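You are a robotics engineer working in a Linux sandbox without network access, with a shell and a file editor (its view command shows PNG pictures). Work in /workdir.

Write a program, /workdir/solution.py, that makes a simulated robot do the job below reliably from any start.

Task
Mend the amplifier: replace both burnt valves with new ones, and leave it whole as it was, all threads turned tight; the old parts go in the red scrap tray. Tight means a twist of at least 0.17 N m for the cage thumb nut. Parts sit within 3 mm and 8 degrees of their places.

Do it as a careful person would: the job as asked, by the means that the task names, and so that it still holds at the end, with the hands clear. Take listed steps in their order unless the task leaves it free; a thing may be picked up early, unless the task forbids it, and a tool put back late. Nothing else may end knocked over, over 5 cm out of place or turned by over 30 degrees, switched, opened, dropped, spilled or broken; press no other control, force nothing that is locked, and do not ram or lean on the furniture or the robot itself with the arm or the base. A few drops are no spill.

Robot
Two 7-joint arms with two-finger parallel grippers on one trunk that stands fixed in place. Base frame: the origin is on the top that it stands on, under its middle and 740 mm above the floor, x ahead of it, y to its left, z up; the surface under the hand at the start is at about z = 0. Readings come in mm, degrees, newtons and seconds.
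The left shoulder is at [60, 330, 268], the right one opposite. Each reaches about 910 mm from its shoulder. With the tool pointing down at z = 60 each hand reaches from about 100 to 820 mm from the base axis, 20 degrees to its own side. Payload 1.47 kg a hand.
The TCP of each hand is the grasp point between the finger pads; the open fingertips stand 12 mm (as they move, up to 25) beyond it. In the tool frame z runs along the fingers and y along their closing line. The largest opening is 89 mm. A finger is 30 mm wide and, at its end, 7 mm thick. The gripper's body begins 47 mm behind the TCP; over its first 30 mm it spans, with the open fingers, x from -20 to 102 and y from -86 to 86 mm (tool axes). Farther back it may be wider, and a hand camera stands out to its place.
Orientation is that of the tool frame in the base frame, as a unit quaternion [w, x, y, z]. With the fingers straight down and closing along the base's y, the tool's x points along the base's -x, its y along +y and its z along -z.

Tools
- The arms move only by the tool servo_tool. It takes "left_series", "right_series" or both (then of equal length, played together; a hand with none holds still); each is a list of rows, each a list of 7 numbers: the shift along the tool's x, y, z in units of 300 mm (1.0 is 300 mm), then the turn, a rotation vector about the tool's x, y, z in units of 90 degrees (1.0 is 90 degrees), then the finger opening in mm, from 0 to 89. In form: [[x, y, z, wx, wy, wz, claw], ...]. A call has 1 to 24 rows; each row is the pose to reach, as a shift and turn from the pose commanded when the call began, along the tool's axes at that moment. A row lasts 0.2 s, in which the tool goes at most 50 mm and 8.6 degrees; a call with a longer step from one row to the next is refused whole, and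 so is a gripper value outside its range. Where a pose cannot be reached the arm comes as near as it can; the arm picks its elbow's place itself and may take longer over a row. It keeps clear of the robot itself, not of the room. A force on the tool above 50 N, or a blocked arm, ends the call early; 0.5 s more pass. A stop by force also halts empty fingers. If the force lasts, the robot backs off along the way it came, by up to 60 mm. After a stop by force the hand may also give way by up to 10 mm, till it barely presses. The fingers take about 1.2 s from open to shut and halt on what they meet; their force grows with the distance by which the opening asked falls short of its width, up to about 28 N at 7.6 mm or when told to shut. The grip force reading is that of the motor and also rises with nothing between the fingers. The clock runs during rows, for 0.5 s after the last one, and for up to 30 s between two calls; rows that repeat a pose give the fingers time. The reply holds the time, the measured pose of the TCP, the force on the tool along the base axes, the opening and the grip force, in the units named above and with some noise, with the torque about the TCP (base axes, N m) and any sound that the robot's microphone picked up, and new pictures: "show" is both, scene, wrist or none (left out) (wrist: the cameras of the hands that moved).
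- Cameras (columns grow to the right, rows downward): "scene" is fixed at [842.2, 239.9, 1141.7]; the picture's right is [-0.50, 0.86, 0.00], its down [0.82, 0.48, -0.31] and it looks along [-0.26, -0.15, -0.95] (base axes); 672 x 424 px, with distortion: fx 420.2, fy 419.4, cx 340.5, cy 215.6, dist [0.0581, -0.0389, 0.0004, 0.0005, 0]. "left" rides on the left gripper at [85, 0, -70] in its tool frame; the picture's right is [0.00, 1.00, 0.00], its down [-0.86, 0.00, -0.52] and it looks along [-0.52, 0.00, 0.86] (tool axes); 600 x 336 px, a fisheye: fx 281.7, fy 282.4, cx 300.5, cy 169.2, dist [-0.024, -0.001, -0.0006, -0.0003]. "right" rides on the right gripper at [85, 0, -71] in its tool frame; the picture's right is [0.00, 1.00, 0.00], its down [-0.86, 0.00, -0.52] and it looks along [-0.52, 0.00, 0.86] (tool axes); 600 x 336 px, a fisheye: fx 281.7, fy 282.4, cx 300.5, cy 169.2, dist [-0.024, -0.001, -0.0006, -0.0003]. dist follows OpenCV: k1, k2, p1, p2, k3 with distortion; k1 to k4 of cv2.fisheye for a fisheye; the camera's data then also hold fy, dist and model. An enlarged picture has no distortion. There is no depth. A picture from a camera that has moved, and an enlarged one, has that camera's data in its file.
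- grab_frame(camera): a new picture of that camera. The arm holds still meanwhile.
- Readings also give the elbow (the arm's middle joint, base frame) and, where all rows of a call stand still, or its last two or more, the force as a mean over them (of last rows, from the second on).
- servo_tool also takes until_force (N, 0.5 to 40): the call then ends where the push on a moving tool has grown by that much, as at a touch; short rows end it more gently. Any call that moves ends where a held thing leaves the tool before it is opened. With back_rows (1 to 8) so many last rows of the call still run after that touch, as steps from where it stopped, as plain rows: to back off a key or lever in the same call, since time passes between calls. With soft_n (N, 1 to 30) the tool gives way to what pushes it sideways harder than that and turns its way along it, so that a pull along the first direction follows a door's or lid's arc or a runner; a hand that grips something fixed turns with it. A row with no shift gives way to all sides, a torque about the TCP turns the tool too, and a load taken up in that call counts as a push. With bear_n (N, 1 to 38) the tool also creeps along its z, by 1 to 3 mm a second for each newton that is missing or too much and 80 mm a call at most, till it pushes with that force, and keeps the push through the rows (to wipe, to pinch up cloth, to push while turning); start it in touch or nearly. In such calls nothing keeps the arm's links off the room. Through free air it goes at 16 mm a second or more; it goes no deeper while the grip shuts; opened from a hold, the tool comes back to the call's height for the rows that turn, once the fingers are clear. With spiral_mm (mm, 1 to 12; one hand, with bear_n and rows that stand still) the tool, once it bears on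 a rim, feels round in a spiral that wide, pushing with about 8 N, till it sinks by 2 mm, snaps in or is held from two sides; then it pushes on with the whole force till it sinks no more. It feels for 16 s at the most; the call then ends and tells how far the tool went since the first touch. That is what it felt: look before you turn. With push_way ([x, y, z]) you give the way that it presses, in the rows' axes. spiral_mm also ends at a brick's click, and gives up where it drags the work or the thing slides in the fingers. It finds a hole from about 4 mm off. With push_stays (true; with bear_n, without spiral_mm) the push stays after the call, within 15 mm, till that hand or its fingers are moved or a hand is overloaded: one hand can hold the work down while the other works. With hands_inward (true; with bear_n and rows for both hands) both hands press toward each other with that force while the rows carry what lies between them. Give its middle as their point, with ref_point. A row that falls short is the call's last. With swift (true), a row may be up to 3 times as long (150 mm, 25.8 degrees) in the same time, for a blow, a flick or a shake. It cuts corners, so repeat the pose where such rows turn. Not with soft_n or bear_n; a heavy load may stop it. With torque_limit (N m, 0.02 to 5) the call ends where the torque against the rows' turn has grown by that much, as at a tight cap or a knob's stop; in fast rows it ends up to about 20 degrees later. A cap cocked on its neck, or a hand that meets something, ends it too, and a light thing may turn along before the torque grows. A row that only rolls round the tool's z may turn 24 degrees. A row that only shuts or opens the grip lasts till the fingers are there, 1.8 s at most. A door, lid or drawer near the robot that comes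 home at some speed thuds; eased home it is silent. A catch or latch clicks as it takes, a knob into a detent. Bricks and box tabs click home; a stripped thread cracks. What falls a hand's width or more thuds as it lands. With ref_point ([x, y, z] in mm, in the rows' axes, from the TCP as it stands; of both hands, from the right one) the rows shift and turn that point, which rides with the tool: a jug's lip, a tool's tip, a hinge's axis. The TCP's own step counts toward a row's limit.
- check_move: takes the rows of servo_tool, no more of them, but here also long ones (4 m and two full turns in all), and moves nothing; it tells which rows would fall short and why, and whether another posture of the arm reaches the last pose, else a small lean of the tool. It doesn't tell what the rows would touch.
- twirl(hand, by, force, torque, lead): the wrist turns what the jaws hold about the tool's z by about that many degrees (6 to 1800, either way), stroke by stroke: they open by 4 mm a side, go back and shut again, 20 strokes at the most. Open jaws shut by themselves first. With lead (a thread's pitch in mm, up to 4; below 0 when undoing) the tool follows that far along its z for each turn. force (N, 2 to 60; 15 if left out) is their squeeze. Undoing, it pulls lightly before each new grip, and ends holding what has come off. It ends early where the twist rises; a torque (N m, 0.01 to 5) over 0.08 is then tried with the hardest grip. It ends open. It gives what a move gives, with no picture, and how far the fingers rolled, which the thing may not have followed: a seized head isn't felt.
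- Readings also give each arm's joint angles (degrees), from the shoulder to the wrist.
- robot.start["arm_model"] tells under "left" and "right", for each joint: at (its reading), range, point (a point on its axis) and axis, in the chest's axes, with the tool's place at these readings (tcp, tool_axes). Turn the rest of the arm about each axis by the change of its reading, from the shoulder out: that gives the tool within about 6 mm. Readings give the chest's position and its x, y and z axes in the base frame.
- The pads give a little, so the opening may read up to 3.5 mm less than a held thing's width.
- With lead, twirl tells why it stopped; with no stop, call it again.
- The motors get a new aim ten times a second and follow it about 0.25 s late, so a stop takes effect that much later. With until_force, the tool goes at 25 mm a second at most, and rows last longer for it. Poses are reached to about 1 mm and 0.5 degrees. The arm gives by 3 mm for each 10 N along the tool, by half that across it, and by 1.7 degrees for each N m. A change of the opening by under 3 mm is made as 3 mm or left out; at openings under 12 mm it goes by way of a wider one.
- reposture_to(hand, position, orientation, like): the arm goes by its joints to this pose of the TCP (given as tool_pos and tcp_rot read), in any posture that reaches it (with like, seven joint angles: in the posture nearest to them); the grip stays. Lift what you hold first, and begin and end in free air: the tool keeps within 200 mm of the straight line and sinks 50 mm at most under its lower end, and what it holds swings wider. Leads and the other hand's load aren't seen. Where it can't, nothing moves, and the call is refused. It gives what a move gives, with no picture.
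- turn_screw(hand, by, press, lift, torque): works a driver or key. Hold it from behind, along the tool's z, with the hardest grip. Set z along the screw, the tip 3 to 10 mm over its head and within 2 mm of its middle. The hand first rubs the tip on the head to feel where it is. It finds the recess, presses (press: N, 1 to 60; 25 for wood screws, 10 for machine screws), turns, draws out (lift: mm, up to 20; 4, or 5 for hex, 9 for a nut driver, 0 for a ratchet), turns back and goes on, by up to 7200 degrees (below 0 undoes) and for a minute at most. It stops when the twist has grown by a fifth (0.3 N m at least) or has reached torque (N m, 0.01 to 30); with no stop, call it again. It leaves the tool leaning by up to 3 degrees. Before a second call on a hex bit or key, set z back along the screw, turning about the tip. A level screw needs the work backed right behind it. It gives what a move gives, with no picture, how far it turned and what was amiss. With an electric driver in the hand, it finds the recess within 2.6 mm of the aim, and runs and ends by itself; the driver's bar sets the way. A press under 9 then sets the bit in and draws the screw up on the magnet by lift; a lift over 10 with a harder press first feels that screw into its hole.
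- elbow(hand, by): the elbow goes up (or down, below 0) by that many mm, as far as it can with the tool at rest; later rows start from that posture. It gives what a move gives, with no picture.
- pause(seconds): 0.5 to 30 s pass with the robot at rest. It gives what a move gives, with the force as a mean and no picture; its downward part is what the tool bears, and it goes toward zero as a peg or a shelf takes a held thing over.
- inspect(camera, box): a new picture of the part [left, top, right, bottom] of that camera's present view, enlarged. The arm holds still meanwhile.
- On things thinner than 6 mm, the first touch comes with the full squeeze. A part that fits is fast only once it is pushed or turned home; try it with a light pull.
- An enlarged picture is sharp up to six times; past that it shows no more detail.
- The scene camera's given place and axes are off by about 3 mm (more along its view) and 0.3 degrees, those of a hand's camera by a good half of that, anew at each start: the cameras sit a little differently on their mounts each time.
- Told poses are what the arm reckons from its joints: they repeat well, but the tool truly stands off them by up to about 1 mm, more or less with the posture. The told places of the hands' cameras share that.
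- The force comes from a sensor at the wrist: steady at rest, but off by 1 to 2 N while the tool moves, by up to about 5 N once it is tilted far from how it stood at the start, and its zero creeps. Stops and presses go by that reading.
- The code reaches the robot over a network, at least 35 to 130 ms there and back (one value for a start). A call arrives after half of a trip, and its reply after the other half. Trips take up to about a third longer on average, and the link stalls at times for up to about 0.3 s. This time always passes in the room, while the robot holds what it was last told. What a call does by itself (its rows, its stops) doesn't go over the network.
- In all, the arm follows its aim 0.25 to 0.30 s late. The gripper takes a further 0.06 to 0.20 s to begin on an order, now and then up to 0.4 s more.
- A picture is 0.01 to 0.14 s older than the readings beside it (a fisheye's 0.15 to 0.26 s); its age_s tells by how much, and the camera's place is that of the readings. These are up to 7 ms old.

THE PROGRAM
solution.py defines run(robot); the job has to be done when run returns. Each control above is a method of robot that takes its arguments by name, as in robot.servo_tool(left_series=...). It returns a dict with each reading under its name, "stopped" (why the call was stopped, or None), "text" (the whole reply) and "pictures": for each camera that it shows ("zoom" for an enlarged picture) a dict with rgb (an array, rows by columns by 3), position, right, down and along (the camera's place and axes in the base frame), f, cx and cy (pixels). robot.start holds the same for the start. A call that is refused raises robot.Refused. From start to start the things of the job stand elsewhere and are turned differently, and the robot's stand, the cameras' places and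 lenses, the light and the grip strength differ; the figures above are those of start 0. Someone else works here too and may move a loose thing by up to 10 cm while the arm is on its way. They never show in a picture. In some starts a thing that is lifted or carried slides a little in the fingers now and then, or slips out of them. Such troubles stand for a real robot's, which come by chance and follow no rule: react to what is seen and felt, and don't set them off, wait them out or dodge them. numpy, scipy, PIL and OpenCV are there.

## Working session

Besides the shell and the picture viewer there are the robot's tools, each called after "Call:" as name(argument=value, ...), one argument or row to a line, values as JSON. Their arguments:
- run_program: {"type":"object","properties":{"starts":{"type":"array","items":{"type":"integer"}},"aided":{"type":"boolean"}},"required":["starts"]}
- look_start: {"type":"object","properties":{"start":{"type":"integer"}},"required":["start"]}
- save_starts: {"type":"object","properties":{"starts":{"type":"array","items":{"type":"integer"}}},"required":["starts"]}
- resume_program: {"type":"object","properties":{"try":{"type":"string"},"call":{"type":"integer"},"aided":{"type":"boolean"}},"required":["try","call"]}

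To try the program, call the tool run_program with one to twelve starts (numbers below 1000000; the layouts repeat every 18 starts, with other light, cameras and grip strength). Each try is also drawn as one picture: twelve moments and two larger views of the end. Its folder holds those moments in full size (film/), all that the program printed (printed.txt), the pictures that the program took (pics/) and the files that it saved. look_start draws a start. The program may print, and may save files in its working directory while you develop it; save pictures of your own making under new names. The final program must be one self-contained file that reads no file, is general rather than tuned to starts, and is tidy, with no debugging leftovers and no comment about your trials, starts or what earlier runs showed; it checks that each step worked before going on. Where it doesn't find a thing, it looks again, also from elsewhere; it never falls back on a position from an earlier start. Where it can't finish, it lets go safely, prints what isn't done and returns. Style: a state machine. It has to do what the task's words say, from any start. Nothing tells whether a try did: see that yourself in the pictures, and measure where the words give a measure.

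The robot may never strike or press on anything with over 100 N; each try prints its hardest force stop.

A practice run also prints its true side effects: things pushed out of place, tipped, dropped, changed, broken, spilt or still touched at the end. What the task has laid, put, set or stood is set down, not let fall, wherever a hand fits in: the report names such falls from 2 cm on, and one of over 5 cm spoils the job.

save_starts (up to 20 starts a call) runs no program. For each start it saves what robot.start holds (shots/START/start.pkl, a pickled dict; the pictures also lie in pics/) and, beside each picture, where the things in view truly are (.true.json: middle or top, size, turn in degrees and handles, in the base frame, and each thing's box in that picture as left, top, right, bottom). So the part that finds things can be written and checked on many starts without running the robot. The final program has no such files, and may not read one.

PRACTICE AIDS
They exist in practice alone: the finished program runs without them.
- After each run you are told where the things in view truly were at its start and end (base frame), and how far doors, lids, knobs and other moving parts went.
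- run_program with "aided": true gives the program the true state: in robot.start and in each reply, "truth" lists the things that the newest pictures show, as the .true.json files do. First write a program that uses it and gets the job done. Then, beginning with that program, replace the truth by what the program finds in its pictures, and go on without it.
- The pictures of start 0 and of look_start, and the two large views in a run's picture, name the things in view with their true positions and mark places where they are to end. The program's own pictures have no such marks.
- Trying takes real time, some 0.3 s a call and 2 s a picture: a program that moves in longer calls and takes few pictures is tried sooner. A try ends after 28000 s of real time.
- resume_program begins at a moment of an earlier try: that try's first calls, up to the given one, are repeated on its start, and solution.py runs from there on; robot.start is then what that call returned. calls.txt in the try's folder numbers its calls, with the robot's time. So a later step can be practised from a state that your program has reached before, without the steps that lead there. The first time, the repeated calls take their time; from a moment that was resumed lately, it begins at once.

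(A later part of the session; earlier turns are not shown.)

Call:
run_program(
  starts=[172,173,174,175,176,177,178,179,180,181,182,183],
)

```text
start 172: the program ran to its end; ended at 658 s after 335 calls; force stops 0; side effects: none; picture: runs/037_start172/film.png
truly, at the start (base frame, mm): amplifier chassis middle [503.0, 77.0, 77.0], turned 68.0 degrees; valve cage middle [497.0, 79.0, 96.0], turned 68.0 degrees; new valve middle [643.0, -322.0, 15.0], turned -29.0 degrees; new valve middle [492.0, -335.0, 15.0], turned -72.0 degrees; cage thumb nut middle [472.0, 16.0, 149.0], turned 68.0 degrees; cage thumb nut middle [522.0, 142.0, 149.0], turned 68.0 degrees; burnt valve middle [487.0, 55.0, 84.0], turned 68.0 degrees; burnt valve middle [506.0, 103.0, 84.0], turned 68.0 degrees; red scrap tray top [518.0, 426.0, 3.0], turned 82.0 degrees; amplifier leaflet middle [231.0, 126.0, 133.0], turned 93.0 degrees; orange jack plug middle [348.0, 446.0, 16.0], turned 1.0 degrees; orange jack plug middle [314.0, 446.0, 16.0], turned 0.0 degrees; red scrap tray middle [518.0, 426.0, 15.0], turned 82.0 degrees; blue jack plug middle [274.0, 446.0, 16.0], turned 178.0 degrees; blue jack plug middle [240.0, 446.0, 16.0], turned 1.0 degrees; pink jack plug middle [200.0, 446.0, 16.0], turned 178.0 degrees
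truly, at the end (base frame, mm): amplifier chassis middle [503.0, 77.0, 77.0], turned 68.0 degrees; valve cage middle [496.0, 80.0, 96.0], turned 69.0 degrees; new valve middle [507.0, 103.0, 84.0], turned 68.0 degrees; new valve middle [487.0, 55.0, 84.0], turned 68.0 degrees; cage thumb nut middle [472.0, 16.0, 148.0], turned -126.0 degrees; cage thumb nut middle [522.0, 142.0, 149.0], turned -112.0 degrees; burnt valve middle [466.0, 432.0, 19.0], turned -14.0 degrees; burnt valve middle [533.0, 419.0, 19.0], turned 132.0 degrees; red scrap tray top [518.0, 426.0, 3.0], turned 82.0 degrees; green band t-shirt middle [412.0, -544.0, 46.0], its own corners (two of the hem, then the upper outer ends) [[313.0, -501.0, 2.0], [345.0, -519.0, 1.0], [315.0, -583.0, 30.0], [315.0, -569.0, 4.0]], the middle of its top edge [470.0, -565.0, 79.0], 13% lying open; orange jack plug middle [348.0, 446.0, 16.0], turned 1.0 degrees; orange jack plug middle [314.0, 446.0, 16.0], turned 0.0 degrees; red scrap tray middle [518.0, 426.0, 15.0], turned 82.0 degrees; blue jack plug middle [274.0, 446.0, 16.0], turned 178.0 degrees; blue jack plug middle [240.0, 446.0, 16.0], turned 1.0 degrees; orange patch cord middle [331.0, 564.0, 12.0]
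A thumb nut is turned tight with 0.29 N m.
A thumb nut is turned tight with 0.24 N m.
The amplifier is mended.

start 173: the program ran to its end; ended at 582 s after 284 calls; force stops 0; side effects: none; picture: runs/037_start173/film.png
truly, at the start (base frame, mm): amplifier chassis middle [476.0, 80.0, 77.0], turned 92.0 degrees; valve cage middle [469.0, 79.0, 96.0], turned 92.0 degrees; new valve middle [544.0, -262.0, 54.0], turned 79.0 degrees; new valve middle [558.0, -189.0, 54.0], turned 79.0 degrees; cage thumb nut middle [471.0, 12.0, 149.0], turned 92.0 degrees; cage thumb nut middle [467.0, 147.0, 149.0], turned 92.0 degrees; burnt valve middle [470.0, 54.0, 84.0], turned 92.0 degrees; burnt valve middle [468.0, 105.0, 84.0], turned 92.0 degrees; red scrap tray top [581.0, 387.0, 3.0], turned 104.0 degrees; amplifier leaflet middle [222.0, 22.0, 133.0], turned 75.0 degrees
truly, at the end (base frame, mm): amplifier chassis middle [475.0, 80.0, 77.0], turned 92.0 degrees; valve cage middle [470.0, 79.0, 96.0], turned 92.0 degrees; new valve middle [470.0, 53.0, 84.0], turned 92.0 degrees; new valve middle [468.0, 105.0, 84.0], turned 92.0 degrees; cage thumb nut middle [471.0, 11.0, 149.0], turned -79.0 degrees; cage thumb nut middle [467.0, 147.0, 149.0], turned -47.0 degrees; burnt valve middle [600.0, 360.0, 19.0], turned -58.0 degrees; burnt valve middle [583.0, 393.0, 19.0], turned -30.0 degrees; red scrap tray top [581.0, 387.0, 3.0], turned 104.0 degrees; green band t-shirt middle [411.0, -544.0, 46.0], its own corners (two of the hem, then the upper outer ends) [[313.0, -501.0, 2.0], [345.0, -520.0, 1.0], [315.0, -584.0, 30.0], [315.0, -569.0, 4.0]], the middle of its top edge [470.0, -565.0, 79.0], 13% lying open; orange jack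 plug middle [348.0, 446.0, 16.0], turned 1.0 degrees; orange jack plug middle [314.0, 446.0, 16.0], turned 0.0 degrees; blue jack plug middle [274.0, 446.0, 16.0], turned 178.0 degrees; red scrap tray middle [581.0, 387.0, 15.0], turned 104.0 degrees; blue jack plug middle [240.0, 446.0, 16.0], turned 1.0 degrees; valve block middle [551.0, -226.0, 12.0], turned 79.0 degrees
A thumb nut is turned tight with 0.24 N m.
A thumb nut is turned tight with 0.27 N m.
The amplifier is mended.

start 174: the program ran to its end; ended at 2090 s after 1343 calls; force stops 0; side effects: none; picture: runs/037_start174/film.png
truly, at the start (base frame, mm): amplifier chassis middle [536.0, 140.0, 77.0], turned 82.0 degrees; valve cage middle [529.0, 140.0, 96.0], turned 82.0 degrees; new valve middle [590.0, -282.0, 15.0], turned -99.0 degrees; new valve middle [591.0, -75.0, 15.0], turned 91.0 degrees; cage thumb nut middle [520.0, 73.0, 149.0], turned 82.0 degrees; cage thumb nut middle [539.0, 208.0, 149.0], turned 82.0 degrees; burnt valve middle [526.0, 115.0, 84.0], turned 82.0 degrees; burnt valve middle [533.0, 166.0, 84.0], turned 82.0 degrees; red scrap tray top [565.0, 472.0, 3.0], turned 55.0 degrees; amplifier leaflet middle [274.0, 146.0, 133.0], turned 84.0 degrees; green band t-shirt middle [461.0, -494.0, 46.0], its own corners (two of the hem, then the upper outer ends) [[363.0, -451.0, 2.0], [395.0, -470.0, 1.0], [365.0, -534.0, 30.0], [365.0, -519.0, 4.0]], the middle of its top edge [520.0, -515.0, 79.0], 13% lying open
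truly, at the end (base frame, mm): amplifier chassis middle [536.0, 140.0, 77.0], turned 82.0 degrees; valve cage middle [368.0, -128.0, 26.0], turned 171.0 degrees; new valve middle [526.0, 115.0, 84.0], turned 83.0 degrees; new valve middle [534.0, 166.0, 84.0], turned 83.0 degrees; cage thumb nut middle [661.0, 342.0, 6.0], turned 137.0 degrees; cage thumb nut middle [459.0, 379.0, 6.0], turned 99.0 degrees; burnt valve middle [581.0, 448.0, 19.0], turned -48.0 degrees; burnt valve middle [538.0, 479.0, 19.0], turned 141.0 degrees; red scrap tray top [565.0, 472.0, 3.0], turned 55.0 degrees; green band t-shirt middle [461.0, -494.0, 46.0], its own corners (two of the hem, then the upper outer ends) [[363.0, -451.0, 2.0], [395.0, -470.0, 1.0], [365.0, -534.0, 30.0], [365.0, -519.0, 4.0]], the middle of its top edge [520.0, -515.0, 79.0], 13% lying open; orange jack plug middle [398.0, 496.0, 16.0], turned 1.0 degrees; orange jack plug middle [364.0, 496.0, 16.0], turned 0.0 degrees; blue jack plug middle [324.0, 496.0, 16.0], turned 178.0 degrees; amplifier leaflet middle [274.0, 150.0, 133.0], turned 84.0 degrees; blue jack plug middle [290.0, 496.0, 16.0], turned 1.0 degrees; red scrap tray middle [565.0, 472.0, 15.0], turned 55.0 degrees
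park: the cage has slipped out of the left hand
search_table: the cage is not found
lift_part: the left fingers shut to 38 mm on the cage
search_table: the cage is not found
search_table: the cage is not found
search_table: the cage is not found
search_table: the cage is not found
search_table: the cage is not found
Not done: thumb nut (loose), thumb nut (loose), cage (missing)

start 175: the program ran to its end; ended at 730 s after 352 calls; force stops 0; side effects: none; picture: runs/037_start175/film.png
truly, at the start (base frame, mm): amplifier chassis middle [568.0, 68.0, 77.0], turned 88.0 degrees; valve cage middle [561.0, 68.0, 96.0], turned 88.0 degrees; new valve middle [665.0, -236.0, 15.0], turned -3.0 degrees; new valve middle [604.0, -138.0, 40.0], turned -40.0 degrees; cage thumb nut middle [559.0, 0.0, 149.0], turned 88.0 degrees; cage thumb nut middle [563.0, 136.0, 149.0], turned 88.0 degrees; burnt valve middle [560.0, 42.0, 84.0], turned 88.0 degrees; burnt valve middle [562.0, 94.0, 84.0], turned 88.0 degrees; red scrap tray top [563.0, 417.0, 3.0], turned 55.0 degrees; amplifier leaflet middle [220.0, 0.0, 133.0], turned 83.0 degrees; orange jack plug middle [348.0, 446.0, 16.0], turned 1.0 degrees; orange jack plug middle [314.0, 446.0, 16.0], turned 0.0 degrees; valve block middle [602.0, -242.0, 12.0], turned 85.0 degrees; blue jack plug middle [274.0, 446.0, 16.0], turned 178.0 degrees; blue jack plug middle [240.0, 446.0, 16.0], turned 1.0 degrees
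truly, at the end (base frame, mm): amplifier chassis middle [568.0, 68.0, 77.0], turned 88.0 degrees; valve cage middle [561.0, 69.0, 96.0], turned 88.0 degrees; new valve middle [563.0, 94.0, 84.0], turned 88.0 degrees; new valve middle [561.0, 43.0, 84.0], turned 88.0 degrees; cage thumb nut middle [559.0, 1.0, 149.0], turned -56.0 degrees; cage thumb nut middle [563.0, 136.0, 149.0], turned -78.0 degrees; burnt valve middle [578.0, 394.0, 19.0], turned 125.0 degrees; burnt valve middle [517.0, 435.0, 19.0], turned 142.0 degrees; red scrap tray top [563.0, 417.0, 3.0], turned 55.0 degrees; green band t-shirt middle [411.0, -544.0, 46.0], its own corners (two of the hem, then the upper outer ends) [[313.0, -501.0, 2.0], [345.0, -520.0, 1.0], [315.0, -584.0, 30.0], [315.0, -569.0, 4.0]], the middle of its top edge [470.0, -565.0, 79.0], 13% lying open; orange jack plug middle [348.0, 446.0, 16.0], turned 1.0 degrees; orange jack plug middle [314.0, 446.0, 16.0], turned 0.0 degrees; blue jack plug middle [274.0, 446.0, 16.0], turned 178.0 degrees; red scrap tray middle [563.0, 417.0, 15.0], turned 55.0 degrees; blue jack plug middle [240.0, 446.0, 16.0], turned 1.0 degrees; orange patch cord middle [331.0, 564.0, 12.0]
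A thumb nut is turned tight with 0.24 N m.
A thumb nut is turned tight with 0.26 N m.
The amplifier is mended.

start 176: the program ran to its end; ended at 683 s after 352 calls; force stops 0; side effects: none; picture: runs/037_start176/film.png
truly, at the start (base frame, mm): amplifier chassis middle [617.0, 23.0, 77.0], turned 74.0 degrees; valve cage middle [611.0, 25.0, 96.0], turned 74.0 degrees; new valve middle [573.0, -300.0, 15.0], turned -1.0 degrees; new valve middle [631.0, -416.0, 15.0], turned -92.0 degrees; cage thumb nut middle [593.0, -41.0, 149.0], turned 74.0 degrees; cage thumb nut middle [629.0, 90.0, 149.0], turned 74.0 degrees; burnt valve middle [604.0, 0.0, 84.0], turned 74.0 degrees; burnt valve middle [618.0, 50.0, 84.0], turned 74.0 degrees; red scrap tray top [622.0, 369.0, 3.0], turned 58.0 degrees; amplifier leaflet middle [269.0, 104.0, 133.0], turned 92.0 degrees; orange jack plug middle [364.0, 396.0, 16.0], turned 0.0 degrees; orange jack plug middle [398.0, 396.0, 16.0], turned 1.0 degrees; blue jack plug middle [324.0, 396.0, 16.0], turned 178.0 degrees; blue jack plug middle [290.0, 396.0, 16.0], turned 1.0 degrees; pink jack plug middle [250.0, 396.0, 16.0], turned 178.0 degrees
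truly, at the end (base frame, mm): amplifier chassis middle [617.0, 23.0, 77.0], turned 74.0 degrees; valve cage middle [612.0, 25.0, 96.0], turned 75.0 degrees; new valve middle [618.0, 50.0, 84.0], turned 74.0 degrees; new valve middle [605.0, -1.0, 84.0], turned 74.0 degrees; cage thumb nut middle [593.0, -41.0, 149.0], turned -100.0 degrees; cage thumb nut middle [629.0, 90.0, 149.0], turned -125.0 degrees; burnt valve middle [630.0, 362.0, 19.0], turned -28.0 degrees; burnt valve middle [576.0, 394.0, 19.0], turned -40.0 degrees; red scrap tray top [622.0, 369.0, 3.0], turned 58.0 degrees; orange jack plug middle [398.0, 396.0, 16.0], turned 1.0 degrees; orange jack plug middle [364.0, 396.0, 16.0], turned 0.0 degrees; blue jack plug middle [324.0, 396.0, 16.0], turned 178.0 degrees; blue jack plug middle [290.0, 396.0, 16.0], turned 1.0 degrees; orange patch cord middle [381.0, 514.0, 12.0]; green band t-shirt middle [462.0, -594.0, 46.0], its own corners (two of the hem, then the upper outer ends) [[363.0, -551.0, 2.0], [395.0, -569.0, 1.0], [365.0, -633.0, 30.0], [365.0, -619.0, 4.0]], the middle of its top edge [520.0, -615.0, 79.0], 13% lying open; pink jack plug middle [250.0, 396.0, 16.0], turned 178.0 degrees
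A thumb nut is turned tight with 0.27 N m.
A thumb nut is turned tight with 0.25 N m.
The amplifier is mended.

start 177: the program ran to its end; ended at 641 s after 336 calls; force stops 0; side effects: none; picture: runs/037_start177/film.png
truly, at the start (base frame, mm): amplifier chassis middle [653.0, 92.0, 77.0], turned 85.0 degrees; valve cage middle [647.0, 93.0, 96.0], turned 85.0 degrees; new valve middle [601.0, -313.0, 54.0], turned 95.0 degrees; new valve middle [480.0, -233.0, 15.0], turned -79.0 degrees; cage thumb nut middle [641.0, 25.0, 149.0], turned 85.0 degrees; cage thumb nut middle [653.0, 161.0, 149.0], turned 85.0 degrees; burnt valve middle [644.0, 67.0, 84.0], turned 85.0 degrees; burnt valve middle [649.0, 119.0, 84.0], turned 85.0 degrees; red scrap tray top [589.0, 417.0, 3.0], turned 85.0 degrees; amplifier leaflet middle [219.0, 76.0, 133.0], turned 94.0 degrees; valve block middle [597.0, -276.0, 12.0], turned 95.0 degrees
truly, at the end (base frame, mm): amplifier chassis middle [653.0, 93.0, 77.0], turned 85.0 degrees; valve cage middle [647.0, 93.0, 96.0], turned 85.0 degrees; new valve middle [650.0, 119.0, 84.0], turned 85.0 degrees; new valve middle [645.0, 67.0, 84.0], turned 85.0 degrees; cage thumb nut middle [641.0, 25.0, 149.0], turned -85.0 degrees; cage thumb nut middle [653.0, 161.0, 149.0], turned -75.0 degrees; burnt valve middle [626.0, 413.0, 18.0], turned 141.0 degrees; burnt valve middle [550.0, 416.0, 19.0], turned 139.0 degrees; red scrap tray top [589.0, 417.0, 3.0], turned 85.0 degrees; green band t-shirt middle [412.0, -544.0, 46.0], its own corners (two of the hem, then the upper outer ends) [[313.0, -501.0, 2.0], [345.0, -519.0, 1.0], [315.0, -583.0, 30.0], [315.0, -569.0, 4.0]], the middle of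 its top edge [470.0, -565.0, 79.0], 13% lying open; orange jack plug middle [348.0, 446.0, 16.0], turned 1.0 degrees; orange jack plug middle [314.0, 446.0, 16.0], turned 0.0 degrees; blue jack plug middle [274.0, 446.0, 16.0], turned 178.0 degrees; red scrap tray middle [589.0, 417.0, 15.0], turned 85.0 degrees; blue jack plug middle [240.0, 446.0, 16.0], turned 1.0 degrees; orange patch cord middle [331.0, 564.0, 12.0]
A thumb nut is turned tight with 0.25 N m.
A thumb nut is turned tight with 0.22 N m.
The amplifier is mended.

start 178: the program ran to its end; ended at 700 s after 375 calls; force stops 0; side effects: none; picture: runs/037_start178/film.png
truly, at the start (base frame, mm): amplifier chassis middle [597.0, 65.0, 77.0], turned 113.0 degrees; valve cage middle [591.0, 62.0, 96.0], turned 113.0 degrees; new valve middle [572.0, -324.0, 15.0], turned 81.0 degrees; new valve middle [634.0, -165.0, 15.0], turned 178.0 degrees; cage thumb nut middle [618.0, 0.0, 149.0], turned 113.0 degrees; cage thumb nut middle [564.0, 124.0, 149.0], turned 113.0 degrees; burnt valve middle [602.0, 38.0, 84.0], turned 113.0 degrees; burnt valve middle [581.0, 86.0, 84.0], turned 113.0 degrees; red scrap tray top [557.0, 385.0, 3.0], turned 88.0 degrees; amplifier leaflet middle [234.0, 44.0, 133.0], turned 101.0 degrees; valve block middle [580.0, -230.0, 12.0], turned 90.0 degrees
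truly, at the end (base frame, mm): amplifier chassis middle [597.0, 65.0, 77.0], turned 113.0 degrees; valve cage middle [592.0, 63.0, 96.0], turned 113.0 degrees; new valve middle [581.0, 86.0, 84.0], turned 113.0 degrees; new valve middle [602.0, 38.0, 84.0], turned 113.0 degrees; cage thumb nut middle [618.0, 0.0, 149.0], turned -53.0 degrees; cage thumb nut middle [564.0, 124.0, 149.0], turned -59.0 degrees; burnt valve middle [494.0, 393.0, 18.0], turned -25.0 degrees; burnt valve middle [571.0, 384.0, 19.0], turned 125.0 degrees; red scrap tray top [557.0, 385.0, 3.0], turned 88.0 degrees; green band t-shirt middle [412.0, -544.0, 46.0], its own corners (two of the hem, then the upper outer ends) [[313.0, -501.0, 2.0], [345.0, -519.0, 1.0], [315.0, -583.0, 30.0], [315.0, -569.0, 4.0]], the middle of its top edge [470.0, -565.0, 79.0], 13% lying open; orange jack plug middle [348.0, 446.0, 16.0], turned 1.0 degrees; orange jack plug middle [314.0, 446.0, 16.0], turned 0.0 degrees; red scrap tray middle [557.0, 385.0, 15.0], turned 88.0 degrees; blue jack plug middle [274.0, 446.0, 16.0], turned 178.0 degrees; blue jack plug middle [240.0, 446.0, 16.0], turned 1.0 degrees; orange patch cord middle [331.0, 564.0, 12.0]
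A thumb nut is turned tight with 0.26 N m.
A thumb nut is turned tight with 0.27 N m.
The amplifier is mended.

start 179: the program ran to its end; ended at 731 s after 374 calls; force stops 0; side effects: none; picture: runs/037_start179/film.png
truly, at the start (base frame, mm): amplifier chassis middle [658.0, 166.0, 77.0], turned 92.0 degrees; valve cage middle [651.0, 166.0, 96.0], turned 92.0 degrees; new valve middle [578.0, -137.0, 15.0], turned -7.0 degrees; new valve middle [690.0, -87.0, 15.0], turned -8.0 degrees; cage thumb nut middle [653.0, 98.0, 149.0], turned 92.0 degrees; cage thumb nut middle [649.0, 234.0, 149.0], turned 92.0 degrees; burnt valve middle [652.0, 140.0, 84.0], turned 92.0 degrees; burnt valve middle [650.0, 192.0, 84.0], turned 92.0 degrees; red scrap tray top [674.0, 464.0, 3.0], turned 98.0 degrees; amplifier leaflet middle [278.0, 229.0, 133.0], turned 96.0 degrees; green band t-shirt middle [461.0, -444.0, 46.0], its own corners (two of the hem, then the upper outer ends) [[363.0, -401.0, 2.0], [395.0, -420.0, 1.0], [365.0, -484.0, 30.0], [365.0, -469.0, 4.0]], the middle of its top edge [520.0, -465.0, 79.0], 13% lying open; valve block middle [630.0, -130.0, 12.0], turned 90.0 degrees
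truly, at the end (base frame, mm): amplifier chassis middle [658.0, 166.0, 77.0], turned 92.0 degrees; valve cage middle [651.0, 167.0, 96.0], turned 92.0 degrees; new valve middle [651.0, 192.0, 84.0], turned 92.0 degrees; cage thumb nut middle [653.0, 98.0, 149.0], turned -65.0 degrees; cage thumb nut middle [649.0, 234.0, 149.0], turned -71.0 degrees; burnt valve middle [707.0, 459.0, 19.0], turned 5.0 degrees; burnt valve middle [637.0, 457.0, 19.0], turned 124.0 degrees; red scrap tray top [674.0, 464.0, 3.0], turned 98.0 degrees; green band t-shirt middle [461.0, -444.0, 46.0], its own corners (two of the hem, then the upper outer ends) [[363.0, -401.0, 2.0], [395.0, -420.0, 1.0], [365.0, -484.0, 30.0], [365.0, -469.0, 4.0]], the middle of its top edge [520.0, -465.0, 79.0], 13% lying open; amplifier leaflet middle [278.0, 229.0, 133.0], turned 96.0 degrees; orange jack plug middle [398.0, 546.0, 16.0], turned 1.0 degrees; orange jack plug middle [364.0, 546.0, 16.0], turned 0.0 degrees; blue jack plug middle [324.0, 546.0, 16.0], turned 178.0 degrees; blue jack plug middle [290.0, 546.0, 16.0], turned 1.0 degrees; pink jack plug middle [250.0, 546.0, 16.0], turned 178.0 degrees; pink jack plug middle [216.0, 546.0, 16.0], turned 1.0 degrees
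A thumb nut is turned tight with 0.25 N m.
A thumb nut is turned tight with 0.26 N m.
The amplifier is mended.

start 180: the program ran to its end; ended at 803 s after 422 calls; force stops 0; side effects: none; picture: runs/037_start180/film.png
truly, at the start (base frame, mm): amplifier chassis middle [532.0, 168.0, 77.0], turned 88.0 degrees; valve cage middle [525.0, 169.0, 96.0], turned 88.0 degrees; new valve middle [510.0, -165.0, 16.0], turned -17.0 degrees; new valve middle [666.0, -52.0, 15.0], turned 9.0 degrees; cage thumb nut middle [523.0, 101.0, 149.0], turned 88.0 degrees; cage thumb nut middle [527.0, 237.0, 149.0], turned 88.0 degrees; burnt valve middle [524.0, 143.0, 84.0], turned 88.0 degrees; burnt valve middle [526.0, 195.0, 84.0], turned 88.0 degrees; red scrap tray top [653.0, 496.0, 3.0], turned 113.0 degrees; amplifier leaflet middle [263.0, 140.0, 133.0], turned 81.0 degrees; green band t-shirt middle [461.0, -444.0, 46.0], its own corners (two of the hem, then the upper outer ends) [[363.0, -401.0, 2.0], [395.0, -420.0, 1.0], [365.0, -484.0, 30.0], [365.0, -469.0, 4.0]], the middle of its top edge [520.0, -465.0, 79.0], 13% lying open; blue jack plug middle [324.0, 546.0, 16.0], turned 178.0 degrees; orange jack plug middle [364.0, 546.0, 16.0], turned 0.0 degrees; blue jack plug middle [290.0, 546.0, 16.0], turned 1.0 degrees; orange jack plug middle [398.0, 546.0, 16.0], turned 1.0 degrees; pink jack plug middle [250.0, 546.0, 16.0], turned 178.0 degrees
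truly, at the end (base frame, mm): amplifier chassis middle [532.0, 168.0, 77.0], turned 88.0 degrees; valve cage middle [525.0, 168.0, 96.0], turned 88.0 degrees; new valve middle [527.0, 195.0, 84.0], turned 88.0 degrees; new valve middle [525.0, 143.0, 84.0], turned 88.0 degrees; cage thumb nut middle [523.0, 101.0, 149.0], turned -94.0 degrees; cage thumb nut middle [527.0, 237.0, 149.0], turned -69.0 degrees; burnt valve middle [684.0, 469.0, 19.0], turned 11.0 degrees; burnt valve middle [664.0, 505.0, 19.0], turned 92.0 degrees; red scrap tray top [653.0, 496.0, 3.0], turned 113.0 degrees; green band t-shirt middle [461.0, -444.0, 46.0], its own corners (two of the hem, then the upper outer ends) [[363.0, -401.0, 2.0], [395.0, -420.0, 1.0], [365.0, -484.0, 30.0], [365.0, -469.0, 4.0]], the middle of its top edge [520.0, -465.0, 79.0], 13% lying open; orange jack plug middle [398.0, 546.0, 16.0], turned 1.0 degrees; orange jack plug middle [364.0, 546.0, 16.0], turned 0.0 degrees; amplifier leaflet middle [263.0, 140.0, 133.0], turned 81.0 degrees; blue jack plug middle [324.0, 546.0, 16.0], turned 178.0 degrees; blue jack plug middle [290.0, 546.0, 16.0], turned 1.0 degrees; pink jack plug middle [250.0, 546.0, 16.0], turned 178.0 degrees
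A thumb nut is turned tight with 0.20 N m.
fit_nut: the thumb nut has slipped out of the left hand
A thumb nut is turned tight with 0.23 N m.
The amplifier is mended.

start 181: the program ran to its end; ended at 902 s after 491 calls; force stops 0; side effects: none; picture: runs/037_start181/film.png
truly, at the start (base frame, mm): amplifier chassis middle [621.0, 130.0, 77.0], turned 58.0 degrees; valve cage middle [615.0, 134.0, 96.0], turned 58.0 degrees; new valve middle [673.0, -112.0, 15.0], turned 22.0 degrees; new valve middle [691.0, -235.0, 15.0], turned -13.0 degrees; cage thumb nut middle [579.0, 76.0, 149.0], turned 58.0 degrees; cage thumb nut middle [651.0, 191.0, 149.0], turned 58.0 degrees; burnt valve middle [601.0, 112.0, 84.0], turned 58.0 degrees; burnt valve middle [629.0, 156.0, 84.0], turned 58.0 degrees; red scrap tray top [689.0, 432.0, 3.0], turned 85.0 degrees; amplifier leaflet middle [281.0, 25.0, 133.0], turned 95.0 degrees; orange jack plug middle [364.0, 496.0, 16.0], turned 0.0 degrees; orange jack plug middle [398.0, 496.0, 16.0], turned 1.0 degrees; blue jack plug middle [324.0, 496.0, 16.0], turned 178.0 degrees; blue jack plug middle [290.0, 496.0, 16.0], turned 1.0 degrees; pink jack plug middle [250.0, 496.0, 16.0], turned 178.0 degrees; pink jack plug middle [216.0, 496.0, 16.0], turned 1.0 degrees
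truly, at the end (base frame, mm): amplifier chassis middle [621.0, 130.0, 77.0], turned 58.0 degrees; valve cage middle [616.0, 134.0, 96.0], turned 58.0 degrees; new valve middle [602.0, 111.0, 84.0], turned 58.0 degrees; new valve middle [629.0, 156.0, 84.0], turned 58.0 degrees; cage thumb nut middle [579.0, 76.0, 149.0], turned -113.0 degrees; cage thumb nut middle [651.0, 191.0, 149.0], turned 171.0 degrees; burnt valve middle [695.0, 459.0, 19.0], turned 83.0 degrees; burnt valve middle [671.0, 411.0, 19.0], turned -110.0 degrees; red scrap tray top [689.0, 432.0, 3.0], turned 85.0 degrees; green band t-shirt middle [462.0, -494.0, 46.0], its own corners (two of the hem, then the upper outer ends) [[363.0, -451.0, 2.0], [395.0, -469.0, 1.0], [365.0, -533.0, 30.0], [365.0, -519.0, 4.0]], the middle of its top edge [520.0, -515.0, 79.0], 13% lying open; orange jack plug middle [398.0, 496.0, 16.0], turned 1.0 degrees; orange jack plug middle [364.0, 496.0, 16.0], turned 0.0 degrees; blue jack plug middle [324.0, 496.0, 16.0], turned 178.0 degrees; blue jack plug middle [290.0, 496.0, 16.0], turned 1.0 degrees; pink jack plug middle [250.0, 496.0, 16.0], turned 178.0 degrees; pink jack plug middle [216.0, 496.0, 16.0], turned 1.0 degrees
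plug: the new valve does not go into its socket
A thumb nut is turned tight with 0.26 N m.
A thumb nut is turned tight with 0.29 N m.
The amplifier is mended.

start 182: the program ran to its end; ended at 1547 s after 1010 calls; force stops 0; side effects: none; picture: runs/037_start182/film.png
truly, at the start (base frame, mm): amplifier chassis middle [568.0, 88.0, 77.0], turned 102.0 degrees; valve cage middle [562.0, 87.0, 96.0], turned 102.0 degrees; new valve middle [523.0, -355.0, 16.0], turned 41.0 degrees; new valve middle [583.0, -237.0, 54.0], turned 80.0 degrees; cage thumb nut middle [576.0, 21.0, 149.0], turned 102.0 degrees; cage thumb nut middle [548.0, 154.0, 149.0], turned 102.0 degrees; burnt valve middle [568.0, 62.0, 84.0], turned 102.0 degrees; burnt valve middle [557.0, 113.0, 84.0], turned 102.0 degrees; red scrap tray top [575.0, 415.0, 3.0], turned 71.0 degrees; amplifier leaflet middle [213.0, -21.0, 133.0], turned 93.0 degrees; orange jack plug middle [348.0, 446.0, 16.0], turned 1.0 degrees; orange jack plug middle [314.0, 446.0, 16.0], turned 0.0 degrees; blue jack plug middle [274.0, 446.0, 16.0], turned 178.0 degrees; blue jack plug middle [240.0, 446.0, 16.0], turned 1.0 degrees; pink jack plug middle [200.0, 446.0, 16.0], turned 178.0 degrees
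truly, at the end (base frame, mm): amplifier chassis middle [568.0, 88.0, 77.0], turned 102.0 degrees; valve cage middle [562.0, 87.0, 96.0], turned 102.0 degrees; new valve middle [523.0, -355.0, 16.0], turned 41.0 degrees; new valve middle [583.0, -237.0, 54.0], turned 80.0 degrees; cage thumb nut middle [576.0, 21.0, 154.0], turned -61.0 degrees; cage thumb nut middle [387.0, 186.0, 6.0], turned 128.0 degrees; burnt valve middle [568.0, 62.0, 84.0], turned 102.0 degrees; burnt valve middle [557.0, 112.0, 84.0], turned 102.0 degrees; red scrap tray top [575.0, 415.0, 3.0], turned 71.0 degrees; green band t-shirt middle [412.0, -544.0, 46.0], its own corners (two of the hem, then the upper outer ends) [[313.0, -501.0, 2.0], [345.0, -519.0, 1.0], [315.0, -583.0, 30.0], [315.0, -569.0, 4.0]], the middle of its top edge [470.0, -565.0, 79.0], 13% lying open; orange jack plug middle [348.0, 446.0, 16.0], turned 1.0 degrees; orange jack plug middle [314.0, 446.0, 16.0], turned 0.0 degrees; blue jack plug middle [274.0, 446.0, 16.0], turned 178.0 degrees; red scrap tray middle [575.0, 415.0, 15.0], turned 71.0 degrees; blue jack plug middle [240.0, 446.0, 16.0], turned 1.0 degrees; valve block middle [576.0, -274.0, 12.0], turned 80.0 degrees
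park: the thumb nut has slipped out of the left hand
measure: a post of the amplifier is not where it was
search_table: the thumb nut is not found
search_table: the thumb nut is not found
search_table: the thumb nut is not found
search_table: the thumb nut is not found
search_table: the thumb nut is not found
search_table: the thumb nut is not found
Not done: thumb nut (loose), thumb nut (missing), cage (fitted), burnt valve (fitted), burnt valve (fitted), new valve (missing), new valve (missing)

start 183: the program ran to its end; ended at 694 s after 365 calls; force stops 0; side effects: none; picture: runs/037_start183/film.png
truly, at the start (base frame, mm): amplifier chassis middle [495.0, 59.0, 77.0], turned 112.0 degrees; valve cage middle [489.0, 57.0, 96.0], turned 112.0 degrees; new valve middle [608.0, -277.0, 54.0], turned 85.0 degrees; new valve middle [517.0, -187.0, 16.0], turned -98.0 degrees; cage thumb nut middle [514.0, -6.0, 149.0], turned 112.0 degrees; cage thumb nut middle [464.0, 120.0, 149.0], turned 112.0 degrees; burnt valve middle [498.0, 33.0, 84.0], turned 112.0 degrees; burnt valve middle [479.0, 81.0, 84.0], turned 112.0 degrees; red scrap tray top [615.0, 391.0, 3.0], turned 94.0 degrees; amplifier leaflet middle [217.0, -19.0, 133.0], turned 86.0 degrees; orange jack plug middle [348.0, 446.0, 16.0], turned 1.0 degrees; orange jack plug middle [314.0, 446.0, 16.0], turned 0.0 degrees; blue jack plug middle [274.0, 446.0, 16.0], turned 178.0 degrees
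truly, at the end (base frame, mm): amplifier chassis middle [495.0, 59.0, 77.0], turned 112.0 degrees; valve cage middle [489.0, 57.0, 96.0], turned 111.0 degrees; new valve middle [480.0, 81.0, 84.0], turned 112.0 degrees; new valve middle [498.0, 33.0, 84.0], turned 112.0 degrees; cage thumb nut middle [514.0, -6.0, 149.0], turned 92.0 degrees; cage thumb nut middle [464.0, 120.0, 149.0], turned -95.0 degrees; burnt valve middle [665.0, 386.0, 19.0], turned 8.0 degrees; burnt valve middle [589.0, 387.0, 19.0], turned 119.0 degrees; red scrap tray top [615.0, 391.0, 3.0], turned 94.0 degrees; green band t-shirt middle [411.0, -544.0, 46.0], its own corners (two of the hem, then the upper outer ends) [[313.0, -501.0, 2.0], [345.0, -520.0, 1.0], [315.0, -584.0, 30.0], [315.0, -569.0, 4.0]], the middle of its top edge [470.0, -565.0, 79.0], 13% lying open; orange jack plug middle [348.0, 446.0, 16.0], turned 1.0 degrees; orange jack plug middle [314.0, 446.0, 16.0], turned 0.0 degrees; blue jack plug middle [274.0, 446.0, 16.0], turned 178.0 degrees; blue jack plug middle [240.0, 446.0, 16.0], turned 1.0 degrees; red scrap tray middle [615.0, 391.0, 15.0], turned 94.0 degrees; orange patch cord middle [331.0, 564.0, 12.0]
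A thumb nut is turned tight with 0.25 N m.
fit_nut: the thumb nut has slipped out of the left hand
A thumb nut is turned tight with 0.22 N m.
The amplifier is mended.
```

```bash
cd /workdir; export OMP_NUM_THREADS=1
for s in 174 182; do echo; awk '{printf "%s%s ", $1, ($4=="inspect"?"i":($4=="grab_frame"?"G":($4=="reposture_to"?"r":"")))}' runs/037_start$s/calls.txt | cut -c1-700; done; ls runs/037_start179/film runs/037_start174/film | tr '\n' ' '
```

```text
1 2 3 4i 5 6 7i 8 9i 10G 11 12i 13 14i 15 16i 17 18i 19 20i 21 22i 23 24 25 26 27 28 29 30 31 32 33 34 35 36 37 38 39 40 41i 42 43 44 45 46 47 48i 49 50 51 52 53 54 55 56 57 58 59 60 61 62 63 64 65 66 67i 68 69 70 71 72 73 74i 75 76 77 78 79 80i 81 82 83 84 85r 86 87i 88 89 90i 91 92i 93G 94 95 96i 97 98r 99i 100 101r 102 103r 104i 105 106i 107 108i 109 110i 111 112i 113 114i 115 116i 117 118i 119 120i 121 122i 123 124i 125 126i 127 128 129i 130 131r 132i 133 134r 135 136i 137 138i 139 140i 141 142r 143i 144 145i 146 147i 148 149r 150 151i 152 153r 154i 155 156 157r 158i 159 160i 161 162i 163 164i 165 166i 167 168i 169 170 171i 172 173i 174 175r 176 177r 178i 179 180i 181 182i 183 184i 185 1

1 2 3 4i 5 6 7i 8 9i 10G 11 12i 13 14i 15 16i 17 18i 19 20i 21 22i 23 24 25 26 27 28 29 30 31 32 33 34 35 36 37 38 39 40 41i 42 43 44 45 46 47 48i 49 50 51 52 53 54 55 56 57 58 59 60 61 62 63 64 65 66 67i 68 69 70 71 72r 73 74i 75 76 77i 78 79i 80G 81 82i 83 84r 85i 86 87i 88 89i 90 91r 92i 93 94i 95 96i 97 98i 99 100i 101 102i 103 104i 105 106i 107 108i 109 110i 111 112i 113 114i 115 116i 117 118i 119 120 121 122 123i 124 125 126i 127 128i 129G 130 131r 132i 133 134r 135i 136 137i 138 139i 140 141i 142 143i 144 145i 146 147i 148 149i 150 151i 152 153r 154i 155 156i 157 158i 159 160r 161i 162 163i 164 165i 166 167i 168 169i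 170 171 172i 173 174r 175i 176 177i 178 179i 180 181i 182 183i 184 1
runs/037_start174/film: 00_0s.png 01_53s.png 02_152s.png 03_227s.png 04_356s.png 05_659s.png 06_816s.png 07_1064s.png 08_1258s.png 09_1476s.png 10_1941s.png 11_2090s.png  runs/037_start179/film: 00_0s.png 01_23s.png 02_71s.png 03_105s.png 04_134s.png 05_169s.png 06_236s.png 07_295s.png 08_372s.png 09_459s.png 10_635s.png 11_731s.png 
```

```bash
cd /workdir; cat src/g_room.py; sed -n '1,135p' src/f_things.py
```

```text
# ---------------------------------------------------------------- the table's state, and room to move in

FLOOR_STEP = 6.0
EXTENTS = {"nut": (both(12.5), both(12.5), (0, NUT_HEIGHT)),
           "cage": (both(84), both(26), (0, CAGE_HEIGHT)),
           "valve": (both(14), both(14), (VALVE_TIP, VALVE_TOP))}
# For each kind of part: its outline, and the height and radius of a ball that holds what shows of it.
LOOKS = {"nut": (nut_outline, NUT_HEIGHT, 26), "cage": (cage_outline, CAGE_HEIGHT, 95), "valve": (valve_outline, 0, 48)}
PATTERNS = {"nut": (nut_pattern, [0]), "cage": (cage_pattern, np.arange(0, 180, 4)), "valve": (base_pattern, [0])}
ON_SEAT = ("fitted", "started", "mended")


class Part:
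    """A nut, the cage or a valve.

    Its state is fitted (on its seat, to come off), held, loose, stray (a nut on top of something), standing (a valve
    on end), missing, lost, scrapped, started (on its seat, not yet fast) or mended (on its seat for good). rise is how
    far it stands above its seat, pose where it was last known to be, hold its pose in the frame of the tool."""

    def __init__(self, kind, name, state, seat=None):
        self.kind, self.name, self.state, self.seat = kind, name, state, seat
        self.pose = self.hold = self.width = None
        self.rise, self.misses, self.rolls = 0.0, 0, 0

    def box(self, pose):
        return box(pose, *EXTENTS[self.kind])

    def points(self, pose):
        _, low, high = self.box(pose)
        return pose(low + (high - low) * BOX_LATTICE)


class Room:
    """Where everything stands."""

    def __init__(self):
        self.amplifier = self.tray = self.block = self.leaflet = None
        self.floor = self.floor_cells = None
        self.posts = [flat_pose(x, 0, 0, CAGE_TOP) for x in both(POST_X)]
        self.nuts = [Part("nut", "thumb nut", "fitted", seat) for seat in self.posts]
        self.cage = Part("cage", "cage", "fitted", flat_pose(0, 0, 0, DECK))
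        self.sockets = [flat_pose(x, 0, -90, SEATED_HEIGHT) for x in both(SOCKET_X)]
        self.burnt = [Part("valve", "burnt valve", "fitted", seat) for seat in self.sockets]
        self.new = [Part("valve", "new valve", "missing") for _ in self.sockets]
        self.parts = self.nuts + [self.cage] + self.burnt + self.new

    def where(self, part):
        """The pose of a part that is in no hand, or None."""
        if part.state in ON_SEAT:
            return self.amplifier and (self.amplifier * part.seat).moved(EZ * part.rise)
        return None if part.state in ("held", "missing", "lost") else part.pose

    def free_seats(self, part):
        """The empty seats that would take the part."""
        seats = {"nut": self.posts, "cage": [self.cage.seat], "valve": self.sockets}[part.kind]
        taken = [other.seat for other in self.parts if other.state in ON_SEAT]
        return [seat for seat in seats if seat not in taken]

    def in_tray(self, point):
        return bool(np.all(np.abs(self.tray.inverse()(point)[:2]) < (66, 91)))

    def part_boxes(self, without=None):
        return [part.box(self.where(part)) for part in self.parts if part is not without and self.where(part)]

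    def boxes(self, without=None):
        things = ((self.amplifier, amplifier_boxes), (self.tray, tray_boxes), (self.block, block_boxes),
                  (self.leaflet, leaflet_boxes))
        return [item for pose, shape in things if pose for item in shape(pose)] + self.part_boxes(without)

    def boxes_above(self, height, without=None):
        return [item for item in self.boxes(without) if max(item[0](np.array(item[1:]))[:, 2]) > height]

    def clearance(self, poses, points, without=None):
        """For each tool pose, how near its points come to a thing or the table."""
        world = np.array([pose(points) for pose in poses])
        low, high = world.min((0, 1)), world.max((0, 1))
        middle = ((low + high) / 2)[None]
        near = [item for item in self.boxes(without) if distance_to([item], middle)[0] < norm(high - low) / 2 + 40]
        return np.minimum(distance_to(near, world), world[..., 2]).min(1)

    def furnish(self, views):
        """Finds the amplifier, the tray, the valve block and the leaflet. Tells whether all were found."""
        plan, caged = Plan(views, (520, 0), (320, 600), 6.0), self.cage.state in ON_SEAT
        self.leaflet = Plan(views, (300, 0), (220, 450), 6.0).locate(LEAFLET_PATTERN, np.arange(40, 140, 3))[0][1]
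        cage = cage_pattern(DECK) if caged else []
        things = (("amplifier", AMPLIFIER_PATTERN + cage, 360, amplifier_outline(caged)),
                  ("tray", TRAY_PATTERN, 180, tray_outline), ("block", BLOCK_PATTERN, 180, block_outline))
        for name, pattern, yaws, outline in things:
            found, known = [], getattr(self, name)
            for merit, guess in plan.locate(pattern, np.arange(0, yaws, 4), 2, 100) + [(0.6, known)] * bool(known):
                near = seek_outline(views[-4:], outline, guess, 42, 6, 3.0)
                fits = [fit_outline([view], outline, near, [5, 5, 0, 0, 0, 2], fine=1.0) for view in views[-4:]]
                shares = [fit.support * fit.seen for fit in fits]
                if merit > 0.2 and max(shares) > 0.4:
                    middle = np.median([fit.pose.p for fit, share in zip(fits, shares) if share > 0.4], 0)
                    found.append((merit + sum(shares) / 2, Pose(middle, fits[np.argmax(shares)].pose.R)))
            if not found:
                return False
            setattr(self, name, max(found, key=lambda place: place[0])[1])
        return True

    def map_floor(self, views):
        """Notes where bare table shows between the things that stand on it."""
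        plan = Plan(views, (500, 0), (400, 650), FLOOR_STEP, self.boxes())
        match, seen = plan.tints(0.0, "table")
        bare = ndimage.binary_closing((match * seen).sum(0) > 0.4 * seen.sum(0), iterations=1)
        cells = plan.cells(0.0)
        corners = [pose(low + (high - low) * BOX_LATTICE) for pose, low, high in self.boxes()]
        corners = np.vstack(corners + [[(60, 330, 0), (60, -330, 0)]])[:, :2]
        between = spatial.Delaunay(corners).find_simplex(cells[..., :2]) >= 0
        self.floor, self.floor_cells = bare & ndimage.binary_dilation(between, iterations=5), cells

    def vacate(self, part, pose):
        """Notes that a part has left that place."""
        self.floor |= distance_to([part.box(pose)], self.floor_cells + EZ * 10) < 25

    def floor_room(self, reserved=()):
        """A function that tells how far bare table reaches round each of some points."""
        bare, corner = self.floor.copy(), self.floor_cells[0, 0]
        for lift in (3, 25):
            bare &= distance_to(self.boxes() + list(reserved), self.floor_cells + EZ * lift) > FLOOR_STEP / 2
        room = ndimage.distance_transform_edt(np.pad(bare, 1))[1:-1, 1:-1] * FLOOR_STEP
        return lambda at: ndimage.map_coordinates(room, np.moveaxis(at - corner, -1, 0)[:2] / FLOOR_STEP, order=1)

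    def floor_under(self, point):
        """The height of the level surface on which a thing with its middle there rests."""
        floors = [floor for floor in (TRAY_FLOOR, BLOCK_HEIGHT, DECK, TRANSFORMER_TOP, CAGE_TOP)
                  if floor < point[2] - 5 and self.bears(vec(point[0], point[1], floor))]
        return max(floors, default=0.0)

    def bears(self, point):
        """Whether that point lies on an open, level surface."""
        things = self.boxes(self.cage) if self.cage.state not in ON_SEAT else self.boxes()
        below, above = distance_to(things, np.array([point - EZ, point + 1.2 * EZ]))
        return above > 0 and (point[2] == 0 or below < 0)

    def likely_places(self, kind, views, centre, half):
        """Where the views may show a loose part of that kind, the likeliest first: poses on the floors under them."""
        pattern, yaws = PATTERNS[kind]
        places = []
        for floor in (0.0,) if kind == "cage" else (0.0, TRAY_FLOOR, BLOCK_HEIGHT, DECK, TRANSFORMER_TOP, CAGE_TOP):
            plan = Plan(views, centre, half, 3.0 if kind == "nut" else 4.0, self.boxes_above(max(floor + 5, 35)))
            for merit, pose in plan.locate(pattern(floor), yaws, 20, 30):
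                place = pose.moved(EZ * floor)
                if merit > 0.1 and self.bears(place.p) and distance_to(self.boxes(), place(EZ * 16)[None])[0] > 7:
                    far, high = max(0, norm(pose.p - plan.centre) - 120), floor > BLOCK_HEIGHT
                    places.append((merit - far / 600 - 0.25 * high, place))
        return [pose for _, pose in sorted(places, key=lambda place: -place[0])]


def valve_grips(valve):
    """Ways to take a valve that lies or leans: (cost, use, tool pose, the valve's width there).

    The use is passing for a firm grip that leaves the top free for the other hand, else firm or pinch."""
    upright = Pose(valve.p, axes_from(valve.R[:, 2], EZ))
    slope = 90 - angle_between(valve.R[:, 2], EZ)
    pitches = (0,) if slope < 10 else (slope, slope - 15, slope + 15, slope - 30)
    grips = []
    for along, tilt, depth, pitch, side in itertools.product((-22, -18, -14, -6, 4, 12, 20), range(-32, 33, 8),
                                                             (12, 9, 6, 3, 0), pitches, (1, -1)):
        width = 32 if along < 0 else 29
        axes = turn(EZ, tilt) @ turn(EY, -pitch) @ axes_from(-EX, -side * EZ)
        tool = upright * Pose(EZ * along, axes).advanced(depth - fingertip(width))
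        use = "pinch" if depth < 6 else "passing" if side > 0 and pitch == 0 and along <= -14 else "firm"
        cost = abs(tilt) / 12 + (12 - depth) / 3 + abs(along + 18) / 8 + abs(pitch - slope) / 15
        grips.append((cost, use, tool, width))
    return grips


# ---------------------------------------------------------------- the things of the job
# The amplifier's frame lies on the table under the middle of the cage, x along it, the arrows toward -y.

DECK, SOCKET_TOP, STUD_TOP, TRANSFORMER_TOP = 50.0, 54.0, 153.0, 110.0
CAGE_HEIGHT, NUT_HEIGHT, BLOCK_HEIGHT, TRAY_FLOOR = 92.5, 12.0, 23.0, 3.0
POST_X, SOCKET_X, HOLE_X = 68.0, 26.0, 37.0
CAGE_TOP = DECK + CAGE_HEIGHT
LEAFLET_BOARD = Pose((0, -96, 0), turn(EX, -27.2))
NUT_ON_RIM = Pose((-NUT_HEIGHT / 2, 0, 11.8), axes_from(EX, EZ))


def cage_pattern(floor):
    top = floor + CAGE_HEIGHT
    return [(spots(both(0, 16, 32, 48), (-17, 0, 17), top) + spots(both(79), both(21), top), "red", 3),
            (spots(both(100, 115), (-15, 0, 15), top) + spots(both(0, 35, 70), both(42), top), "red", -2)]


def on_leaflet(*places):
    return [(across, -96 + 136 * z / 265, z) for across, z in places]


AMPLIFIER_PATTERN = [(spots(both(116, 139, 162), (15, 33), TRANSFORMER_TOP), "dark", 2),
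                     (spots(both(0, 20, 40, 60, 70), (-62, -52), DECK), "pale", -1),
                     (spots(both(26), [-36], DECK), "yellow", 0.3),
                     (spots(both(100, 115), (-65, -50, -35), DECK), "pale", 0.5),
                     (spots(both(139), (-28, 76), TRANSFORMER_TOP) + spots(both(186), (15, 33), TRANSFORMER_TOP)
                      + spots(both(0, 40), (45, 65), DECK), "dark", -1)]
TRAY_PATTERN = [(spots(both(0, 30, 64), both(0, 45, 89), 15), "red", 1),
                (spots(both(88), both(0, 40, 80), 15) + spots(both(0, 28, 56), both(113), 15), "red", -1)]
BLOCK_PATTERN = [(spots(both(0, 18, 50, 69), both(29), BLOCK_HEIGHT) + spots(both(0, 66), [0], BLOCK_HEIGHT),
                  "wood", 1),
                 (spots(both(0, 30, 60), both(45), BLOCK_HEIGHT) + spots(both(85), both(0, 22), BLOCK_HEIGHT),
                  "wood", -1)]
LEAFLET_PATTERN = [(on_leaflet((-42, 80), (43, 72), (85, 72), (181, 72), (-20, 50), (15, 50), (131, 44),
                               (-182, 190), (-90, 180)), "dark", 1),
                   (on_leaflet((-12, 80), (10, 80), (122, 62), (144, 62), (134, 198)), "red", 1),
                   (on_leaflet(*((x, z) for x in (-138, -40, 0, 40, 100, 165) for z in (16, 110)), (63, 72), (-65, 72)),
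                    "pale", 1)]


def nut_pattern(floor):
    top = floor + NUT_HEIGHT
    return [(ring(8, 8, top), "yellow", 1), (ring(24, 12, top), "yellow", -1)]


def amplifier_boxes(pose):
    boxes = [box(pose, both(180), (-75, 75), (0, DECK)), box(pose, both(70), (-89, -75), (12, 38))]
    for side in (-1, 1):
        boxes += [box(pose, (side * 109, side * 169), (9, 39), (DECK, TRANSFORMER_TOP)),
                  box(pose, (side * 113, side * 165), (-14, 62), (DECK, 104)),
                  box(pose, (side * 132, side * 158), (-61, -35), (DECK, 100)),
                  box(pose, (side * POST_X - 5, side * POST_X + 5), both(5), (DECK, STUD_TOP))]
    return boxes


def cage_box(pose):
    """The cage's frame lies in the middle of its lower rim."""
    return box(pose, both(84), both(26), (0, CAGE_HEIGHT))


def tray_boxes(pose):
    return [box(pose, both(75), both(100), (0, TRAY_FLOOR))] + [
        wall for side in (-1, 1) for wall in (box(pose, (side * 71, side * 75), both(100), (0, 30)),
                                              box(pose, both(75), (side * 96, side * 100), (0, 30)))]


def block_boxes(pose):
    return [box(pose, both(75), both(35), (0, BLOCK_HEIGHT))]


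def leaflet_boxes(pose):
    return [box(pose * LEAFLET_BOARD, both(215), (-8, 60), (0, 305)), box(pose, both(215), (-100, 100), (0, 10))]


def leaflet_ridge(pose):
    return box(pose * LEAFLET_BOARD, both(210), [0], [297])


def amplifier_outline(caged):
    rows = [oblong_edge(-180, 180, -75, 75, DECK, 0, 12), oblong_edge(-75, 75, -68, -47, DECK, 1),
            oblong_edge(109, 169, 9, 39, TRANSFORMER_TOP), oblong_edge(-169, -109, 9, 39, TRANSFORMER_TOP)]
    if caged:
        rows.append(oblong_edge(-84, 84, -26, 26, CAGE_TOP))
    else:
        rows += [round_edge(vec(x, 0, SOCKET_TOP), 15, 0, 20) for x in both(SOCKET_X)]
    return lambda eye: np.vstack(rows)


def socket_outline(eye):
    holes = [round_edge(8.73 * level(22.5 + 45 * k), 1.4, 1, 8) for k in range(8)]
    keyed = round_edge(np.zeros(3), 4.3, 1, 32)
    return np.vstack(holes + [keyed[keyed[:, 0] < 3.8], round_edge(np.zeros(3), 14.3, 0, 24)])


def nut_outline(eye):
    """The nut's frame lies in the middle of its lower face."""
    face, sides = NUT_HEIGHT * (eye[2] > 0), lathe_edges([(0, 11.8), (NUT_HEIGHT, 11.8)], eye)
    if abs(eye[2] - NUT_HEIGHT / 2) < 0.15 * norm(eye):
        return sides
    return np.vstack([round_edge(EZ * face, 11.7, 0, 64), round_edge(EZ * face, 3.3, 0, 24),
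                      sides[np.abs(sides[:, 2] - face) > 0.1]])


def on_edge(pose):
    """Whether a part's axis is nearer to level than to upright."""
    return abs(pose.R[2, 2]) < 0.7


def fit_loose_nut(views, near, screens):
    """The pose of a nut that lies, or stands on its rim, about at that place of a floor; or None."""
    poses = [near * flat_pose(0, 0, yaw) * NUT_ON_RIM for yaw in range(0, 180, 8)]
    shifts = np.array(spots(np.arange(-12, 13, 1.5), np.arange(-12, 13, 1.5), 0))
    merits = scan_outline(views, nut_outline, poses, shifts, 1.0, screens)
    k, j = np.unravel_index(merits.argmax(), merits.shape)
    standing = fit_outline(views, nut_outline, poses[k].moved(shifts[j]), [1, 2, 2, 5, 5, 0], screens)
    lying = fit_outline(views, nut_outline, near, [8, 8, 0, 0, 0, 0], screens)
    if standing.seen > 0.5 and standing.support > max(0.66, lying.support + 0.1):
        middle, axis = standing.pose(EZ * NUT_HEIGHT / 2), standing.pose.R[:, 2]
        pose = flat_pose(middle[0], middle[1], heading(axis), near.p[2]) * NUT_ON_RIM
    elif lying.seen > 0.3 and lying.support > 0.55:
        pose = lying.pose
    else:
        return None
    inside = pose(ring(8, 12, NUT_HEIGHT / 2))
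    brass = [tint_of(sample(view.colours(0.8, near.p), view.project(inside)), "yellow").mean() for view in views]
    return pose if max(brass) > 0.55 else None


def stud_outline(eye):
    """The stud's frame is that of a nut that sits on it."""
    top = STUD_TOP - CAGE_TOP
    sides = lathe_edges([(0, 3), (top - 1.5, 3), (top, 2)], eye, 0, 0.6)
    return np.vstack([round_edge(EZ * top, 2, 0, 24), sides[(sides[:, 2] > 1) & (sides[:, 2] < top - 0.1)]])
```

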